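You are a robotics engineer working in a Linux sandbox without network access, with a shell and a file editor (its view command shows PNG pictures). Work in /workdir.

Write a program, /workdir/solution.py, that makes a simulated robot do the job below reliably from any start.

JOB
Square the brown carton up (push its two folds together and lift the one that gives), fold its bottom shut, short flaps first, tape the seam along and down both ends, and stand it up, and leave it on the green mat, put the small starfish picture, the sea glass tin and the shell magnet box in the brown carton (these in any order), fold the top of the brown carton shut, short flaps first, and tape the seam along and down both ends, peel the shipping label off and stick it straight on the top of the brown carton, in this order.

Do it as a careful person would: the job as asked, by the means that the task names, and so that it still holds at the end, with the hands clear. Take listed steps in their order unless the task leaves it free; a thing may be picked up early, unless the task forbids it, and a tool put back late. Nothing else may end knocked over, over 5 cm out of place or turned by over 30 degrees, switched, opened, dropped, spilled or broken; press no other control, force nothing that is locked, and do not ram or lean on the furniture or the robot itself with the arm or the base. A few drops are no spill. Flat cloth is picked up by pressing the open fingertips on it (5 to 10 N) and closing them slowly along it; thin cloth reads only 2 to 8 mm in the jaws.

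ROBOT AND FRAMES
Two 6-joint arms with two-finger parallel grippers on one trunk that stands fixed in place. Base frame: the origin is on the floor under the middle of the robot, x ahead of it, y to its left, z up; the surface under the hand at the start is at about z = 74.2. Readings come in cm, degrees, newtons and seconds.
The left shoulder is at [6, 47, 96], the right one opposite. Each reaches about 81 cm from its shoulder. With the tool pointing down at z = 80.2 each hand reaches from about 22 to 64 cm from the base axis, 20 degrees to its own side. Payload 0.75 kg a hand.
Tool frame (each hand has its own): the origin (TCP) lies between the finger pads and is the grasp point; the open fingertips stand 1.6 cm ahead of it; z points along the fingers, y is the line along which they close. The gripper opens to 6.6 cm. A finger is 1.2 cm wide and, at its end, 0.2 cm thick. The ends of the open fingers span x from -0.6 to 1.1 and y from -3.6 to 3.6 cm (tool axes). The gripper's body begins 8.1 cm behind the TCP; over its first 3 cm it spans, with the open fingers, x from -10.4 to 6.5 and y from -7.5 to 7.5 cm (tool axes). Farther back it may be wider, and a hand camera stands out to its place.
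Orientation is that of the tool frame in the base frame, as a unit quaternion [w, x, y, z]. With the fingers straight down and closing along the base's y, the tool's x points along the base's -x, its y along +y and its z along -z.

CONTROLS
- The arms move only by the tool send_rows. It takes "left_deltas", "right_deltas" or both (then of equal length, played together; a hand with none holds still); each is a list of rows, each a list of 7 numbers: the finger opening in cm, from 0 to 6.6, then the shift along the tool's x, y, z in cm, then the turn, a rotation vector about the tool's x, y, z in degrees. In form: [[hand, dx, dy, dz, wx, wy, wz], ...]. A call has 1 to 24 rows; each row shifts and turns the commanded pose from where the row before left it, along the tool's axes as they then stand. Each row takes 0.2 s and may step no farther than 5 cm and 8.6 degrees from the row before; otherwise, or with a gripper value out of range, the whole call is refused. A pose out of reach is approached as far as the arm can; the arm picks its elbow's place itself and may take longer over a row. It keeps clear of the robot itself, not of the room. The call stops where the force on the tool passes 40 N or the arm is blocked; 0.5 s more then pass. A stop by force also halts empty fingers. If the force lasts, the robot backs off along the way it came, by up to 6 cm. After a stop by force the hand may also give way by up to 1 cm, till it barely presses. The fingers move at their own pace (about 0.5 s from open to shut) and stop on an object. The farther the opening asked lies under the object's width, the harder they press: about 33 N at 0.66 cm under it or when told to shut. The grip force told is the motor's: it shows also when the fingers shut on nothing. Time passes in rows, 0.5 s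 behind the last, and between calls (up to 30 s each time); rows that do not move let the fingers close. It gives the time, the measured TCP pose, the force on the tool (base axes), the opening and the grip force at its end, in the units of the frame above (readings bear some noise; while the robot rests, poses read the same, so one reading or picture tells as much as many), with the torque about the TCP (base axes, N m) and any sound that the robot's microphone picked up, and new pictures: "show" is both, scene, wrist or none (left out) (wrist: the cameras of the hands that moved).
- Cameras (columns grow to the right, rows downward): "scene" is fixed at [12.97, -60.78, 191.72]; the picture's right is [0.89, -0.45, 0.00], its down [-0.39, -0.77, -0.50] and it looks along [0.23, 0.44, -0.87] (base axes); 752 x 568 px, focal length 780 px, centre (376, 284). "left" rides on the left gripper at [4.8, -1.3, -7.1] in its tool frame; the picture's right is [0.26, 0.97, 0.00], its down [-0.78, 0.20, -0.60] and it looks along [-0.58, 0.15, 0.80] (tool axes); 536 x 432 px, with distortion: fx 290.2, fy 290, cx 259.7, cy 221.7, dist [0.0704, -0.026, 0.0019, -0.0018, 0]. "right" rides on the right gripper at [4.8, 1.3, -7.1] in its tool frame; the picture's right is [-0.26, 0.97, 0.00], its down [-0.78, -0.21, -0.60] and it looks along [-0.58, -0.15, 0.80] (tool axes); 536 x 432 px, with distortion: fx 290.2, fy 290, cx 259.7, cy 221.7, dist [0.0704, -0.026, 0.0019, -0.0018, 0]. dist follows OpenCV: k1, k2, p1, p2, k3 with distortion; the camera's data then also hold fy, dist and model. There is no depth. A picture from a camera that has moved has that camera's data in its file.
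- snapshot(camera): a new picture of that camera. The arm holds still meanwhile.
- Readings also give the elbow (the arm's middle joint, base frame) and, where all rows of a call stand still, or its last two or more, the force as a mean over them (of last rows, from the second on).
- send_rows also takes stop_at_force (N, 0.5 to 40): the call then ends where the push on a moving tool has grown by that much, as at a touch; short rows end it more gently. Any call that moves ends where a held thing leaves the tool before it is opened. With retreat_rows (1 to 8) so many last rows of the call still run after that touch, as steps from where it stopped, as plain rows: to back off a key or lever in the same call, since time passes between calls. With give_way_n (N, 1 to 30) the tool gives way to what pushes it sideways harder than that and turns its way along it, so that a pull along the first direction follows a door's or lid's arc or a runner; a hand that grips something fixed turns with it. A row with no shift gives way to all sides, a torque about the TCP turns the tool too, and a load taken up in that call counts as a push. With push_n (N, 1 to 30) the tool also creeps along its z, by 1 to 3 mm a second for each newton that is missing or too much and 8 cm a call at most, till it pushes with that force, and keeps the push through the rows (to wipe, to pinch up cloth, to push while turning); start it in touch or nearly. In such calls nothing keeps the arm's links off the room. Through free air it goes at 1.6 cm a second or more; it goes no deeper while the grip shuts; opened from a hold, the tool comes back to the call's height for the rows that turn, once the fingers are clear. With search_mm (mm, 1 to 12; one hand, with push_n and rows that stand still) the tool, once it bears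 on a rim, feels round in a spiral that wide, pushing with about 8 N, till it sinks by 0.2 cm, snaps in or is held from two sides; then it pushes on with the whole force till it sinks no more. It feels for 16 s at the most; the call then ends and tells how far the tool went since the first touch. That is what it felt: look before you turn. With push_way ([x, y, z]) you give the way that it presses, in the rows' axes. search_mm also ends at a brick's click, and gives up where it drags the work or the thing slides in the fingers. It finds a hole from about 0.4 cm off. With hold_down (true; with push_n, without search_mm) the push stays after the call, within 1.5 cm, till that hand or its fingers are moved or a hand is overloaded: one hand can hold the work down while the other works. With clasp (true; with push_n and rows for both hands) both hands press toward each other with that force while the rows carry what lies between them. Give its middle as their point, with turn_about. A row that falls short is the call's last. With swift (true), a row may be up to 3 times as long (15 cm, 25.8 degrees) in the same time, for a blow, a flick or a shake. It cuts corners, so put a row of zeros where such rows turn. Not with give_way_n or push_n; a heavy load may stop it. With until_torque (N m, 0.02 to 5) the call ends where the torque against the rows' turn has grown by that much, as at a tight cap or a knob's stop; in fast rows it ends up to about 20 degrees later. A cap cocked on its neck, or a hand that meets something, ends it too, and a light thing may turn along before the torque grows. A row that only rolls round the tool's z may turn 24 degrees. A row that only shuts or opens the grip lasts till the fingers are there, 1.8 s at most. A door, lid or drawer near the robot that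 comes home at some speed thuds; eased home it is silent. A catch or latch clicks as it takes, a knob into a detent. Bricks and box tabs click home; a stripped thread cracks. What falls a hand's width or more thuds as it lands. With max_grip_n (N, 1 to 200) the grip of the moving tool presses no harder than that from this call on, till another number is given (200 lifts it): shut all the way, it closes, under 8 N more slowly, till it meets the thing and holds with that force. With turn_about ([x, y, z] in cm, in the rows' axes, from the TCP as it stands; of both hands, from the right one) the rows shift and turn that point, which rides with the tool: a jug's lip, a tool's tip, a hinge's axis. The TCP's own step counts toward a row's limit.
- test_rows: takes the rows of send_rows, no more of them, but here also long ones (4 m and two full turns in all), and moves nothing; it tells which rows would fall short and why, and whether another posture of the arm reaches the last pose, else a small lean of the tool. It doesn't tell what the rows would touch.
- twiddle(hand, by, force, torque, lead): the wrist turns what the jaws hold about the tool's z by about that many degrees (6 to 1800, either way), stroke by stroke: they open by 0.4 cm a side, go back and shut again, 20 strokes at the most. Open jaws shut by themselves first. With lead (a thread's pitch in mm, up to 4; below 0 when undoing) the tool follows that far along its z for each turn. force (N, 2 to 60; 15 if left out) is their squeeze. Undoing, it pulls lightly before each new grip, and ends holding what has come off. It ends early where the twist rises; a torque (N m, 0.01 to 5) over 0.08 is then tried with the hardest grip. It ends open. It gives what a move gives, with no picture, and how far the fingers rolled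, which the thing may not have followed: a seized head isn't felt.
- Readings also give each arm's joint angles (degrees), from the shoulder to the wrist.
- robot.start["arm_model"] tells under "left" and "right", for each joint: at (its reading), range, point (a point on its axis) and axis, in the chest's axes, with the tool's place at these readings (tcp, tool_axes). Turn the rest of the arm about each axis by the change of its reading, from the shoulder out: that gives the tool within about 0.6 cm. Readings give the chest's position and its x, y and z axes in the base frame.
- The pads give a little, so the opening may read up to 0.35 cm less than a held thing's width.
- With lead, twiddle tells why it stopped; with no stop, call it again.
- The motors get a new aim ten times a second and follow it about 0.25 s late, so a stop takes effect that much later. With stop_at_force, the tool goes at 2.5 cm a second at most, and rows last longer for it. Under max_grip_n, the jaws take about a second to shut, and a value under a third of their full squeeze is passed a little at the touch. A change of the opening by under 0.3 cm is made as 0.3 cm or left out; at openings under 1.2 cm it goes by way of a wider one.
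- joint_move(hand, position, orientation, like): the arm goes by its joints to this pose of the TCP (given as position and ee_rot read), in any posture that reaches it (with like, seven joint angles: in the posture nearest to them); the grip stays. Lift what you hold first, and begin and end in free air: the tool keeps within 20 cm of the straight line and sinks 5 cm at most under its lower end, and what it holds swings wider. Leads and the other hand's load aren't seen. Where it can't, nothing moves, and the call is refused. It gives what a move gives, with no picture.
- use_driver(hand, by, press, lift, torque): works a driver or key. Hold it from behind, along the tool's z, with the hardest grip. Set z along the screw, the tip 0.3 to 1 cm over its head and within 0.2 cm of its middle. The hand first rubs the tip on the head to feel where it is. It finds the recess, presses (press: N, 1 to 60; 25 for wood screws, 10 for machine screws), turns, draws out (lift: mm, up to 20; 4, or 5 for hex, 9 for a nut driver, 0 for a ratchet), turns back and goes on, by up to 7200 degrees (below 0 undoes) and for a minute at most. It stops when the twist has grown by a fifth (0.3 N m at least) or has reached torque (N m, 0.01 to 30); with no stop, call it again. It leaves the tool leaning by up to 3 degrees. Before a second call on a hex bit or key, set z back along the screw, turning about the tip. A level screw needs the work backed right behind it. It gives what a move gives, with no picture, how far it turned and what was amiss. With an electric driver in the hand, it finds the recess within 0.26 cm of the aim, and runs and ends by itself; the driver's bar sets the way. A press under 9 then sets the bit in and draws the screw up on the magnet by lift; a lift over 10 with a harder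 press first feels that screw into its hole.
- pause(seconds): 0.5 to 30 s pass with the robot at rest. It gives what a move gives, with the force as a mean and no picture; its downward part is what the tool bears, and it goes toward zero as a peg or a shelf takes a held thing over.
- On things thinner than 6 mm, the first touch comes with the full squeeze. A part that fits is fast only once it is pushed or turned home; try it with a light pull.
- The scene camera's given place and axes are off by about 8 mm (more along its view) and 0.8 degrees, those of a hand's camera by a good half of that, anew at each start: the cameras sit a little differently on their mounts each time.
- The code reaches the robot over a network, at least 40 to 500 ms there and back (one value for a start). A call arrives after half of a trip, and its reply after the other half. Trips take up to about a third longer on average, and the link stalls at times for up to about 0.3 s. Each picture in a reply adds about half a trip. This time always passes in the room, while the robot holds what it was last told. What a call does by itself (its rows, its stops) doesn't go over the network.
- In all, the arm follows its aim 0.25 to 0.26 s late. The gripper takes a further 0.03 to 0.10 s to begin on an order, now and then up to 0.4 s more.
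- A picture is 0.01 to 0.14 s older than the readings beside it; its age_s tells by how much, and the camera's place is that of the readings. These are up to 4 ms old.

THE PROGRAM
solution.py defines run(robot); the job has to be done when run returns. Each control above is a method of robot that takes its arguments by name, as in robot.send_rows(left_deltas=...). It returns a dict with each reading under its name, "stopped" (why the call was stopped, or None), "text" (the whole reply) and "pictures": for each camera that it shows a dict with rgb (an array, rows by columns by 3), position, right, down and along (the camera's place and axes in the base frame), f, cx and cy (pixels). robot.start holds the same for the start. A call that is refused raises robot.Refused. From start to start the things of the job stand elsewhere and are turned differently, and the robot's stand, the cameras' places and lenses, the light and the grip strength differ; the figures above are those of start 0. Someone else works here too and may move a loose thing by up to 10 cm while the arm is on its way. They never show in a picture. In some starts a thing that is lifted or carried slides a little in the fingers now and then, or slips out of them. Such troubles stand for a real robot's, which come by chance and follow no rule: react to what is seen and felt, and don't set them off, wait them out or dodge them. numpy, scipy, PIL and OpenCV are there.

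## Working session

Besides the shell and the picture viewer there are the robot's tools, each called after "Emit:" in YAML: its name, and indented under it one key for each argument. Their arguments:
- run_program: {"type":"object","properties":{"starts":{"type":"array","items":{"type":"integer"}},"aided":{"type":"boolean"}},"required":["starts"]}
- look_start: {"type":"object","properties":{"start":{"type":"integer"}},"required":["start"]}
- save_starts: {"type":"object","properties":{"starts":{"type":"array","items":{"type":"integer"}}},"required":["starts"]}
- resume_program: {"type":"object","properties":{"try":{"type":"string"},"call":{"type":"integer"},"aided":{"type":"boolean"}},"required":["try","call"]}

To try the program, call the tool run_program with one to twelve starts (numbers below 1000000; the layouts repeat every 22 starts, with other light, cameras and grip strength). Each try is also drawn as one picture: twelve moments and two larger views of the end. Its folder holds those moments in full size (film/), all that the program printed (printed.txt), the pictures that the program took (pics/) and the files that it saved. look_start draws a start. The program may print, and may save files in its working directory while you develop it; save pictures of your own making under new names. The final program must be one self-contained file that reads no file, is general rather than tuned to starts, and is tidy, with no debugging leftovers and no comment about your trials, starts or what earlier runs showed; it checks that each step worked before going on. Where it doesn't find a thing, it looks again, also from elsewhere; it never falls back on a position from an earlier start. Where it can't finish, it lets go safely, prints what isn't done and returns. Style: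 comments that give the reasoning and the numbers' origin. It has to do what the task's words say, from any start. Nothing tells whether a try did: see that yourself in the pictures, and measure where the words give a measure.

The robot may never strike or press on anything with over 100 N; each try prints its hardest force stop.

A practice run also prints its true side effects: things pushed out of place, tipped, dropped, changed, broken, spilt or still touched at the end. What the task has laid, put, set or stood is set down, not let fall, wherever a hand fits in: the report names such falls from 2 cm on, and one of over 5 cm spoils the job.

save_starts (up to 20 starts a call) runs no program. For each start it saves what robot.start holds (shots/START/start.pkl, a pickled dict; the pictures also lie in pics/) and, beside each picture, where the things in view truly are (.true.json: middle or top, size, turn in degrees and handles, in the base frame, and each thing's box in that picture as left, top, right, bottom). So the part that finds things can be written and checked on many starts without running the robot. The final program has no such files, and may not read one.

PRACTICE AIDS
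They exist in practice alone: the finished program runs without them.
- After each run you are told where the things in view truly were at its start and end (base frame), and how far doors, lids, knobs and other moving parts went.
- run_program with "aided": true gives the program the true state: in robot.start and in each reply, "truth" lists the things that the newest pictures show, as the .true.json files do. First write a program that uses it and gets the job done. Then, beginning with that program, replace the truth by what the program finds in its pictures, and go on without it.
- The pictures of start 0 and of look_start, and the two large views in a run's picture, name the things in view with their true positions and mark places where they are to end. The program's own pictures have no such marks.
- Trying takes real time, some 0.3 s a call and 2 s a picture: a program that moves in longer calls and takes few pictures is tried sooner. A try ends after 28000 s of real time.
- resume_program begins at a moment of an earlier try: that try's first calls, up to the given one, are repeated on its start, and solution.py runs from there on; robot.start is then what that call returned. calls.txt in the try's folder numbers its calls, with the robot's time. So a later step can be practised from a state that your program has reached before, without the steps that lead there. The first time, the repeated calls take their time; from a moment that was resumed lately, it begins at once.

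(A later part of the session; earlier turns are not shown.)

```bash
cd /workdir; ls; wc -l src/*.py dev/*.py dev/*.sh; ls runs | tail -20
```

```text
__pycache__
dev
pics
runs
shots
solution.py
src
start0
tmp
   120 src/a_geom.py
   400 src/b_arm.py
   140 src/c_view.py
   141 src/d_things.py
    96 src/e_calib.py
   210 src/f_sight.py
   151 src/g_square.py
   321 src/h_close.py
    74 src/i_turn.py
    91 src/j_load.py
   114 src/k_label.py
    49 dev/base0.py
    27 dev/ck.py
    60 dev/dry.py
     9 dev/dry_a.py
    15 dev/e1.py
    19 dev/e2.py
    13 dev/e3.py
    21 dev/e4.py
    21 dev/e5.py
    17 dev/e6.py
    26 dev/e7.py
    19 dev/e8.py
     5 dev/ed.py
     7 dev/guns.py
   137 dev/harness.py
    65 dev/harness_old.py
    18 dev/ikgun.py
    19 dev/jfit.py
    18 dev/kfit.py
   259 dev/lib.py
    15 dev/mont.py
    16 dev/v.py
    74 dev/x0.py
     4 dev/x1.py
    16 dev/x2.py
    16 dev/x3.py
    18 dev/x4.py
    31 dev/x5.py
    20 dev/y1.py
    18 dev/y2.py
    16 dev/z1.py
    41 dev/z2.py
     3 dev/dr.sh
     4 dev/lg.sh
     3 dev/lg2.sh
     2 dev/mk.sh
     3 dev/set.sh
     3 dev/sum.sh
  2985 total
072_start15
073_start15
074_start0
074_start1
074_start10
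074_start2
074_start3
074_start7
075_start0
075_start1
075_start10
075_start11
075_start12
075_start3
075_start4
075_start5
075_start6
075_start7
075_start8
075_start9
```

```bash
cd /workdir; cat src/a_geom.py src/b_arm.py
```

```text
import numpy as np
import cv2
from scipy.spatial.transform import Rotation

# ----------------------------------------------------------------------------
# Geometry.  Lengths are in cm, angles in degrees, poses are 4 x 4 matrices.
# ----------------------------------------------------------------------------
X, Y, Z = np.eye(3)
SIGNS = np.array([(a, b, c) for a in (-1, 1) for b in (-1, 1) for c in (-1, 1)])
inv = np.linalg.inv
norm = np.linalg.norm


class Trouble(Exception):
    """A step did not work."""


class Shortfall(Trouble):
    """An arm did not get where it was sent."""


class Slipped(Trouble):
    """A hand has lost what it held."""


def vec(*a):
    return np.array(a, float)


def unit(v):
    return np.asarray(v, float) / norm(v)


def cos(deg):
    return np.cos(np.radians(deg))


def sin(deg):
    return np.sin(np.radians(deg))


def wrap(deg, period=360):
    return (deg + period / 2) % period - period / 2


def heading(v):
    return np.degrees(np.arctan2(v[1], v[0]))


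def rot(axis, deg):
    return rot_exp(unit(axis) * deg)


def rot_exp(w):
    return cv2.Rodrigues(np.radians(np.asarray(w, float)))[0]


def rot_log(R):
    return np.degrees(Rotation.from_matrix(R).as_rotvec())


def axes(z, x=None, y=None):
    """The rotation with this z axis and with x (or y) as near to the given one as can be."""
    z = unit(z)
    x = unit(np.cross(y, z)) if x is None else unit(x - z * (x @ z))
    return np.column_stack([x, np.cross(z, x), z])


def pose(p=(0, 0, 0), R=np.eye(3)):
    M = np.eye(4)
    M[:3, :3], M[:3, 3] = R, p
    return M


def place(M, p):
    return np.asarray(p, float) @ M[:3, :3].T + M[:3, 3]


def level_pose(x, y, turn, z=0.0):
    return pose((x, y, z), rot(Z, turn))


def block(M, half):
    return place(M, SIGNS * half)


def shifted(M, d):
    return pose(M[:3, 3] + d, M[:3, :3])


def blend(A, B, t):
    return pose(A[:3, 3] * (1 - t) + B[:3, 3] * t, A[:3, :3] @ rot_exp(rot_log(A[:3, :3].T @ B[:3, :3]) * t))


def steps_between(A, B, step, turn):
    far, angle = norm(A[:3, 3] - B[:3, 3]), norm(rot_log(A[:3, :3].T @ B[:3, :3]))
    return int(max(1, np.ceil(far / step), np.ceil(angle / turn)))


def densify(paths, step, turn):
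    """Fill in poses along paths of equal length, which stay in time with each other."""
    out = [[] for _ in paths]
    for i in range(len(paths[0]) - 1):
        n = max(steps_between(p[i], p[i + 1], step, turn) for p in paths)
        for o, p in zip(out, paths):
            o += [blend(p[i], p[i + 1], k / n) for k in range(1, n + 1)]
    return out


def solve(misses, start, scale, rounds=8):
    """Gauss-Newton: the numbers that make the misses least, where misses far over scale count little."""
    p = vec(*start)
    for _ in range(rounds):
        now = misses(p)
        slopes = np.array([(misses(p + d) - now) / 1e-5 for d in 1e-5 * np.eye(len(p))])
        weighted = slopes / (1 + (now / scale) ** 2)
        p = p - np.linalg.solve(weighted @ slopes.T + 1e-9 * np.eye(len(p)), weighted @ now)
    return p


# ----------------------------------------------------------------------------
# The arms: kinematics, collision model and a planner for moves in free air.
# Link lengths and ranges are those of robot.start["arm_model"].
# ----------------------------------------------------------------------------
TABLE = 74.0
LINKS = (((0, 0, 0), Z), ((0, 0, 0), Y), ((6, 0, 30), Y), ((0, 0, 20), Z), ((0, 0, 10), Y), ((0, 0, 10.5), Z))
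LOW, HIGH = vec(-175, -104, 2, -175, -105, -175), vec(175, 70, 178, 175, 126, 175)
SWEEP = vec(1, 1, 0.8, 0.35, 0.4, 0.25)  # about the cm that the hand sweeps for a degree of each joint
GIVE = vec(0.33, 0.2, 0.22, 0.6, 0.3, 2.5)  # degrees that each joint yields to a N m (lag against torque read)
TIP = vec(0.25, 0, 1.6)  # middle of the fingertips, tool frame
PLINTH = (pose((-10, 0, 70)), vec(26, 70, 14))  # the robot's own platform


PARK = vec(-60, -15, 125, 0, 55, 0)  # beside the table, out of the scene camera's way


def tip_at(p, R):
    return pose(p - R @ TIP, R)


def pointing(toward, tilt, x):
    """Tool axes with the fingers tipped from straight down toward a level direction, and the camera's side at x."""
    return axes(toward * sin(tilt) - Z * cos(tilt), x=x)


class Arm:
    def __init__(self, name):
        self.name = name
        self.side = 1 if name == "left" else -1
        self.shoulder = vec(6, 47 * self.side, 96)
        self.signs = vec(-1, 1, 1, -1, 1, -1) if name == "left" else np.ones(6)
        self.camera = pose((4.8, -1.26 * self.side, -7.14),
                           axes((-0.577, 0.153 * self.side, 0.802), x=vec(0.256 * self.side, 0.967, 0)))
        self.adjust(np.zeros(16))
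        self.q = self.q_read = self.read = self.motors = self.told = self.sent = self.force = None
        self.width = self.grip = 6.6
        self.lean, self.trim = np.zeros(6), np.zeros(6)  # see command()
        self.push = np.zeros(3)  # force to exert, base axes
        self.carry()

    def carry(self, least=-1.0, balls=(), weight=0.0, balance=TIP, point=TIP):
        """Say what the hand holds (tool frame): the opening under which it is lost, its shape as balls
        (x, y, z, radius), its weight and where that acts, and the point that works on other things.
        """
        self.least, self.load = least, np.reshape(balls, (-1, 4))
        self.weight, self.balance, self.point = weight, balance, point

    def adjust(self, errors):
        """Take on the calibration: what the joints' zeros, the shoulder and the camera's seat are off by."""
        self.zero = errors[:6]
        self.base = pose(self.shoulder + errors[6:9], rot_exp((*errors[9:11], 0)))
        self.mount = pose(errors[11:14], rot_exp((*errors[14:], 0))) @ self.camera

    def take_reading(self, reply):
        w, x, y, z = reply[self.name + "_ee_rot"]
        self.told = pose(reply[self.name + "_position"], Rotation.from_quat([x, y, z, w]).as_matrix())
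        self.motors = np.delete(np.array(reply[self.name + "_joint angles"], float), 2)  # the third never turns
        self.q_read = self.motors + self.zero
        self.read = self.fk(self.q_read)
        self.force = np.array(reply[self.name + "_wrist_force"], float)
        self.width = reply[self.name + "_gripper_width"]

    @property
    def aim(self):
        return self.fk(self.q)

    def frames(self, Q):
        """Origins and axes of the six joints and of the tool, for each row of joint angles."""
        A = np.radians(np.atleast_2d(Q) * self.signs)
        p, R, out = np.tile(self.base[:3, 3], (len(A), 1)), np.tile(self.base[:3, :3], (len(A), 1, 1)), []
        for k, (offset, axis) in enumerate(LINKS):
            p = p + R @ vec(*offset)
            R = R @ Rotation.from_rotvec(A[:, k:k + 1] * axis).as_matrix()
            out.append((p, R))
        return out + [(p + 9.5 * R[:, :, 2], R)]

    def fk(self, q):
        p, R = self.frames(q)[-1]
        return pose(p[0], R[0])

    def ik(self, M):
        """Both elbow-up solutions (wrist flipped or not), and the reach that is left over."""
        M = inv(self.base) @ M
        w = M[:3, 3] - 20 * M[:3, 2]
        upper, fore, kink = np.hypot(6, 30), 30.0, heading((30, 6))
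        d = np.clip(norm(w), 5, upper + fore - 1e-3)
        waist = heading(w)
        bend = np.degrees(np.arccos((d * d - upper ** 2 - fore ** 2) / (2 * upper * fore)))
        lift = np.degrees(np.arccos((d * d + upper ** 2 - fore ** 2) / (2 * upper * d)))
        shoulder, elbow = heading((w[2], norm(w[:2]))) - lift - kink, bend + kink
        W = (rot(Z, waist) @ rot(Y, shoulder + elbow)).T @ M[:3, :3]
        a, b, c = heading(W[:2, 2]), np.degrees(np.arccos(np.clip(W[2, 2], -1, 1))), heading((-W[2, 0], W[2, 1]))
        wrists = ((a, b, c), (wrap(a + 180), -b, wrap(c + 180)))
        return [vec(waist, shoulder, elbow, *t) * self.signs for t in wrists], upper + fore - norm(w)

    def lag(self):
        """How far the working point is short of its aim."""
        return place(self.aim, self.point) - place(self.read, self.point)

    def reaching(self, point):
        """The easiest pose with the fingertips at a point: tipped away from the shoulder, short of a straight wrist."""
        away = (point - self.shoulder) * (1, 1, 0)
        return tip_at(point, pointing(unit(away), np.interp(norm(away), (32, 54), (3, 25)), -away))

    def follow(self, q, path):
        """Joint angles along the path, from q on, and their least margin to a limit in degrees."""
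        Q, margin = [], np.inf
        for M in path:
            options, spare = self.ik(M)
            q = min((q + wrap(s - q) for s in options), key=lambda s: np.abs(s - q).sum())
            margin = min(margin, (q - self.zero - LOW).min(), (HIGH - q + self.zero).min(), 5 * spare)
            Q.append(q)
        return np.array(Q), margin

    def posture(self, path):
        """Joint angles along a path in the wrist posture that keeps all of it in range, and their margin."""
        dense = [path[0]] + densify([path], 3, 6)[0]
        options = [self.follow(q, dense) for q in self.ik(path[0])[0]]
        return max(options, key=lambda o: 100 * min(o[1], 8) - np.abs((o[0][0] - self.q) * SWEEP).sum())

    def room(self, path, boxes):
        """The least room in cm to obstacles, to joint limits and to a straight wrist; the fingers may touch the table."""
        Q, margin = self.posture(path)
        return min(margin / 4, np.abs(Q[:, 4]).min() / 7, self.clearance(Q, boxes, fingers=False).min())

    def roomiest(self, paths, boxes, enough):
        """The first path that has room enough, or else the one with the most."""
        rooms = []
        for path in paths:
            rooms.append(self.room(path, boxes))
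            if rooms[-1] >= enough:
                break
        return paths[int(np.argmax(rooms))]

    def command(self, q):
        """The pose to send so that the joints come to rest at q.

        Each joint stays behind its command by its friction, on the side that it last moved to, and
        the shoulder also sags with the arm's weight.  The figures are a fit to the joint readings
        after free moves; uncorrected they come to 2 cm at full reach.  trim holds the remainder.
        """
        self.lean = np.clip(self.lean + (q - self.q) / 0.2, -1, 1)
        self.q = q
        f = self.frames(q)
        out = [(f[k][0][0] - self.shoulder) @ f[0][1][0, :, 0] for k in (2, 4, 6)]
        weight = vec(0.091, 0.1, 0.042) @ out  # N m at the shoulder, from elbow, wrist and tool
        friction = vec(0.12, 0.52 + 0.055 * weight, 0.36, 0.18, 0.2, 0.2)
        sag = vec(0, 0.145 * weight - 0.45, 0.1, 0, 0, 0)
        at = f[6][0][0] + np.array([self.point, self.balance]) @ f[6][1][0].T
        forces = np.array([self.push, self.weight * Z])
        torque = [(R[0] @ axis) @ np.cross(at - p[0], forces).sum(0) / 100 for (p, R), (_, axis) in zip(f, LINKS)]
        motors = q - self.zero + self.lean * friction - sag + self.trim + GIVE * self.signs * torque
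        return pose(self.shoulder) @ inv(self.base) @ self.fk(motors)

    def balls(self, Q):
        """Centres and radii of balls that cover fingers, gripper, cameras, load and links."""
        w = self.grip / 2
        hand = [(x, s * (w + y), z, r) for s in (-1, 1)
                for x, y, z, r in ((0.25, 0.2, 1, 0.7), (0, 0.7, -1.5, 1.2), (0, 1.3, -5, 2))]
        hand += [(0, y, -10.3, 2.6) for y in (-5, 0, 5)]
        hand += [(-7.6, 0, -10.6, 3.2), (-4, 0, -12, 2.5), (4.8, 0, -8.8, 2.4), (0, 0, -14.5, 3.6), (0, 0, -20, 4)]
        hand = np.vstack([hand, self.load])
        f = self.frames(Q)
        centres, radii = [f[6][0][:, None] + np.einsum("nij,kj->nki", f[6][1], hand[:, :3])], list(hand[:, 3])
        for a, b, shares, r in ((2, 4, (0, 0.2, 0.4, 0.6, 0.8), 4), (1, 2, (0.4, 0.7), 5)):
            centres.append(np.stack([f[a][0] * (1 - t) + f[b][0] * t for t in shares], 1))
            radii += [r] * len(shares)
        return np.concatenate(centres, 1), np.array(radii)

    def shape(self):
        """Corners of convex parts that cover the arm as it stands: the two fingers first."""
        f = [pose(p[0], R[0]) for p, R in self.frames(self.q_read)]
        fingers = [np.vstack([block(f[6] @ pose((0.25, s * (self.width / 2 + 0.15), 1.5)), (1.0, 0.4, 0.3)),
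                              block(f[6] @ pose((0, s * (self.width / 2 + 1.5), -6)), (2.8, 2.0, 0.1))]) for s in (-1, 1)]
        hand = [block(f[6] @ pose((x, 0, z)), half) for x, z, half in
                ((0, -9.5, (3.5, 8, 3.5)), (-2, -11.5, (9.5, 3.5, 4)), (0, -18, (4, 4.5, 6)))]
        return fingers + hand + [np.vstack([block(f[a], 4.5), block(f[b], 5.5)]) for a, b in ((4, 2), (2, 1))]

    def clearance(self, Q, boxes, other=None, fingers=True):
        """Free space round the arm for each row of joint angles; boxes are (pose, half sizes)."""
        P, r = self.balls(Q)
        free = (P[..., 2] - TABLE - r)[:, 0 if fingers else 6:].min(1)
        base = (pose(self.shoulder - Z * 6), vec(9, 9, 10))
        for M, half in [PLINTH, base] + boxes:
            e = np.abs((P - M[:3, 3]) @ M[:3, :3]) - half
            gaps = norm(np.maximum(e, 0), axis=-1) + np.minimum(e.max(-1), 0) - r
            free = np.minimum(free, gaps[:, :-2 if M is base[0] else None].min(1))  # the upper arm sits on the base
        if other:
            C, s = other.balls(other.q_read)
            free = np.minimum(free, (norm(P[:, :, None] - C[0], axis=-1) - r[:, None] - s).min((1, 2)) - 1.5)
        return free


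def joint_line(corners, step):
    out = [corners[0][None]]
    for a, b in zip(corners, corners[1:]):
        out.append(np.linspace(a, b, int(np.abs((b - a) * SWEEP).sum() / step) + 2)[1:])
    return np.vstack(out)


def plan(start, goal, clearance, margin=3.0):
    """Corners of a short joint path that keeps the margin, except close to its two ends."""
    ends = clearance(np.array([start, goal]))

    def is_free(corners):
        Q = joint_line(corners, 3)
        allowed = [c - 0.3 + 0.12 * np.abs((Q - q) * SWEEP).sum(1) for c, q in zip(ends, (start, goal))]
        return (clearance(Q) >= np.minimum(margin, np.minimum(*allowed))).all()

    if is_free([start, goal]):
        return [start, goal]
    rng = np.random.default_rng(0)
    for spread in (6, 12, 24, 48):
        detours = []
        for k in range(300):
            shares = [rng.uniform(0.2, 0.8)] if k % 2 else [rng.uniform(0, 0.3), rng.uniform(0.7, 1)]
            aside = spread * (rng.normal(size=6) / np.sqrt(SWEEP) - vec(0, 1, 0, 0, 0, 0))  # upward, on average
            vias = [start + (goal - start) * t + aside + rng.normal(size=6) * spread / 2 for t in shares]
            detours.append([start] + [np.clip(q, LOW + 8, HIGH - 8) for q in vias] + [goal])
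        for corners in sorted(detours, key=lambda c: norm(np.diff(c, axis=0) * SWEEP, axis=1).sum()):
            if is_free(corners):
                return corners
    raise Trouble("no free way for the arm")


class Mover:
    """Moves both arms to poses in the base frame."""

    def __init__(self, robot):
        self.robot = robot
        self.left, self.right = self.arms = Arm("left"), Arm("right")
        self.heard = ""  # the sounds since a step last cleared this
        self.take(robot.start)
        for arm in self.arms:
            arm.q = arm.q_read

    def take(self, reply):
        self.reply = reply
        self.heard += "".join(line for line in reply.get("text", "").splitlines() if line.startswith("heard"))
        for arm in self.arms:
            arm.take_reading(reply)

    def other(self, arm):
        return self.left if arm is self.right else self.right

    def obstacles(self):
        return []

    def jump(self, arm, q):
        """Go straight to joint angles, by the joints.  False if the robot refuses that."""
        sent = arm.command(q)
        x, y, z, w = Rotation.from_matrix(sent[:3, :3]).as_quat().tolist()
        try:
            self.take(self.robot.joint_move(hand=arm.name, position=sent[:3, 3].tolist(), orientation=[w, x, y, z],
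                                            like=np.insert(q - arm.zero, 2, 0).tolist()))
        except self.robot.Refused:
            return False
        arm.sent = sent
        return True

    def anchor(self, arm):
        """Rows are relative, so the commanded pose has to be known: a joint move in place sets it."""
        arm.trim, arm.sent = np.zeros(6), arm.told
        self.jump(arm, arm.q_read)

    def play(self, tracks, push=None, **options):
        """Play joint paths of equal length, {arm: rows of joint angles}; push ramps to {arm: force}."""
        arms, done, count = list(tracks), 0, len(next(iter(tracks.values())))
        ramps = {arm: np.linspace(arm.push, force, count + 1)[1:] for arm, force in (push or {}).items()}
        while done < count:
            rows, index = {arm: [] for arm in arms}, []
            for k in range(done, count):
                if len(index) > 21:  # a call takes 24 rows, and a step may have to be split in three
                    break
                for arm, ramp in ramps.items():
                    arm.push = ramp[k]
                split = densify([[arm.sent, arm.command(tracks[arm][k])] for arm in arms], 4.9, 8.4)
                for arm, poses in zip(arms, split):
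                    for M in poses:
                        D, arm.sent = inv(arm.sent) @ M, M
                        rows[arm].append([float(arm.grip), *D[:3, 3].tolist(), *rot_log(D[:3, :3]).tolist()])
                index += [k] * len(split[0])
            self.take(self.robot.send_rows(**{arm.name + "_deltas": rows[arm] for arm in arms}, **options))
            done, stopped = index[-1] + 1, self.reply["stopped"]
            for arm in arms if stopped else ():
                arm.q, arm.sent = arm.q_read, arm.told
            for arm in arms:
                if arm.width < arm.least:
                    arm.carry()
                    arm.push = 0 * Z
                    raise Slipped("the %s hand lost its hold" % arm.name)
            if stopped:
                if "held thing left" not in stopped:
                    raise (Shortfall if "blocked" in stopped else Trouble)("the arm was stopped: " + stopped)
                # That stop also comes when card slides out from between open fingers, which does no harm.
                done = int(np.argmin(sum(np.abs((tracks[arm][:done] - arm.q) * SWEEP).sum(1) for arm in arms))) + 1
                done = min(max(done, index[0] + 1), count - 1) if index[0] < count - 1 else count
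            elif "out of reach" in self.reply["text"]:
                goals = {arm: tracks[arm][done - 1] for arm in arms}
                for arm in arms:
                    self.anchor(arm)
                if any(steps_between(arm.read, arm.fk(q), 3, 12) > 1 or np.abs(arm.q - q).max() > 45 for arm, q in goals.items()):
                    raise Shortfall("a pose was out of reach")
                for arm, q in goals.items():
                    arm.q = q

    def go(self, paths, step=2.0, turn=6.0, **options):
        """Straight moves through {arm: pose or list of poses}; step and turn are those of one row."""
        lists = [[arm.aim] + (p if isinstance(p, list) else [p]) for arm, p in paths.items()]
        tracks = {}
        for arm, path in zip(paths, densify(lists, step, turn)):
            tracks[arm], margin = arm.follow(arm.q, path)
            if margin < 0:
                raise Trouble("the path is out of the %s arm's range" % arm.name)
        self.play(tracks, **options)

    def nudge(self, arm, d, step=1.0):
        self.go({arm: shifted(arm.aim, d)}, step)

    def settle(self, *arms, within=0.2):
        """In free air: take out what the readings show to be left of the lag."""
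        for _ in range(3):
            off = [arm for arm in arms if norm(arm.read[:3, 3] - arm.aim[:3, 3]) > within]
            if not off:
                break
            for arm in off:
                miss = arm.q - arm.q_read
                arm.trim = np.clip(arm.trim + miss, -3, 3)
                arm.lean = np.clip(arm.lean + miss / 0.4, -1, 1)
            self.play({arm: [arm.q] * 2 for arm in off})

    def press(self, forces, rows=5, **options):
        self.play({arm: np.array([arm.q] * rows) for arm in forces}, forces, **options)

    def feel(self, arm, way, reach):
        """Step along a way till the hand falls behind, and leave the aim at the touch.  False if nothing is there.

        The forces read are mostly friction; 5 mm of lag are about 2 N.
        """
        first, lags = arm.aim, []
        for gone in np.arange(0.8, reach, 0.35):
            self.go({arm: shifted(first, way * gone)}, 0.2)
            lags.append(arm.lag() @ way)
            if lags[-1] > min(lags[-4:]) + 0.5:
                arm.q = arm.follow(arm.q, [shifted(first, way * (gone - lags[-1] + min(lags[-4:])))])[0][0]
                return True
        return False

    def let_up(self, *arms):
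        """End a push before the hands move on, or they would drag what they pressed."""
        self.go({arm: shifted(arm.aim, -0.8 * unit(arm.push)) for arm in arms}, 0.3, push={arm: 0 * Z for arm in arms})

    def set_grip(self, width, *arms, **options):
        for arm in arms:
            arm.grip = width
        self.play({arm: np.array([arm.q] * 3) for arm in arms}, **options)

    def travel(self, arm, goal, then=(), grip=None):
        """Go round all obstacles to joint angles, or to a pose in a posture that suits the poses to come."""
        if goal.ndim == 2:
            (goal, *_), margin = arm.posture([goal] + list(then))
            if margin < 0:
                raise Trouble("the path is out of the %s arm's range" % arm.name)
        arm.grip, arm.trim, boxes = arm.grip if grip is None else grip, arm.trim / 2, self.obstacles()
        for last_try in (False, False, True):
            corners = plan(arm.q, goal, lambda Q: arm.clearance(Q, boxes, self.other(arm)))
            try:
                return self.trace(arm, corners)
            except Shortfall:
                if last_try:
                    raise

    def trace(self, arm, corners):
        """Follow straight lines between joint angles."""
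        rows, step = [], 2 if arm.weight > 2 else 3.5  # far out, the shoulder cannot lift a load fast
        for leg in zip(corners, corners[1:]):
            Q = joint_line(leg, 0.6)
            p, R = arm.frames(Q)[-1]
            straight, last = np.nonzero(np.abs(Q[:, 4]) < 12)[0], 0
            for k in range(1, len(Q)):
                if len(straight) and k == straight[0] + 1:  # rows cannot steer a wrist that is nearly straight
                    self.play({arm: rows + [Q[k - 1]]})
                    rows, last = [], straight[-1] if self.jump(arm, Q[straight[-1]]) else k - 1
                if k > last and (k == len(Q) - 1 or np.trace(R[last].T @ R[k + 1]) < 1 + 2 * cos(7.3)
                                 or norm(p[k + 1] - p[last]) > step or np.abs(Q[k + 1] - Q[last]).max() > 9):
                    rows, last = rows + [Q[k]], k
        self.play({arm: rows or [corners[-1]]})

    def approach(self, paths, grip):
        """Bring the hands to the first poses of {arm: path}."""
        for arm, path in paths.items():
            self.travel(arm, path[0], path[1:], grip)
        self.settle(*paths)

    def park(self, *arms):
        for arm in arms:
            if np.abs(arm.q - PARK).max() > 5:
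                self.travel(arm, PARK)
```

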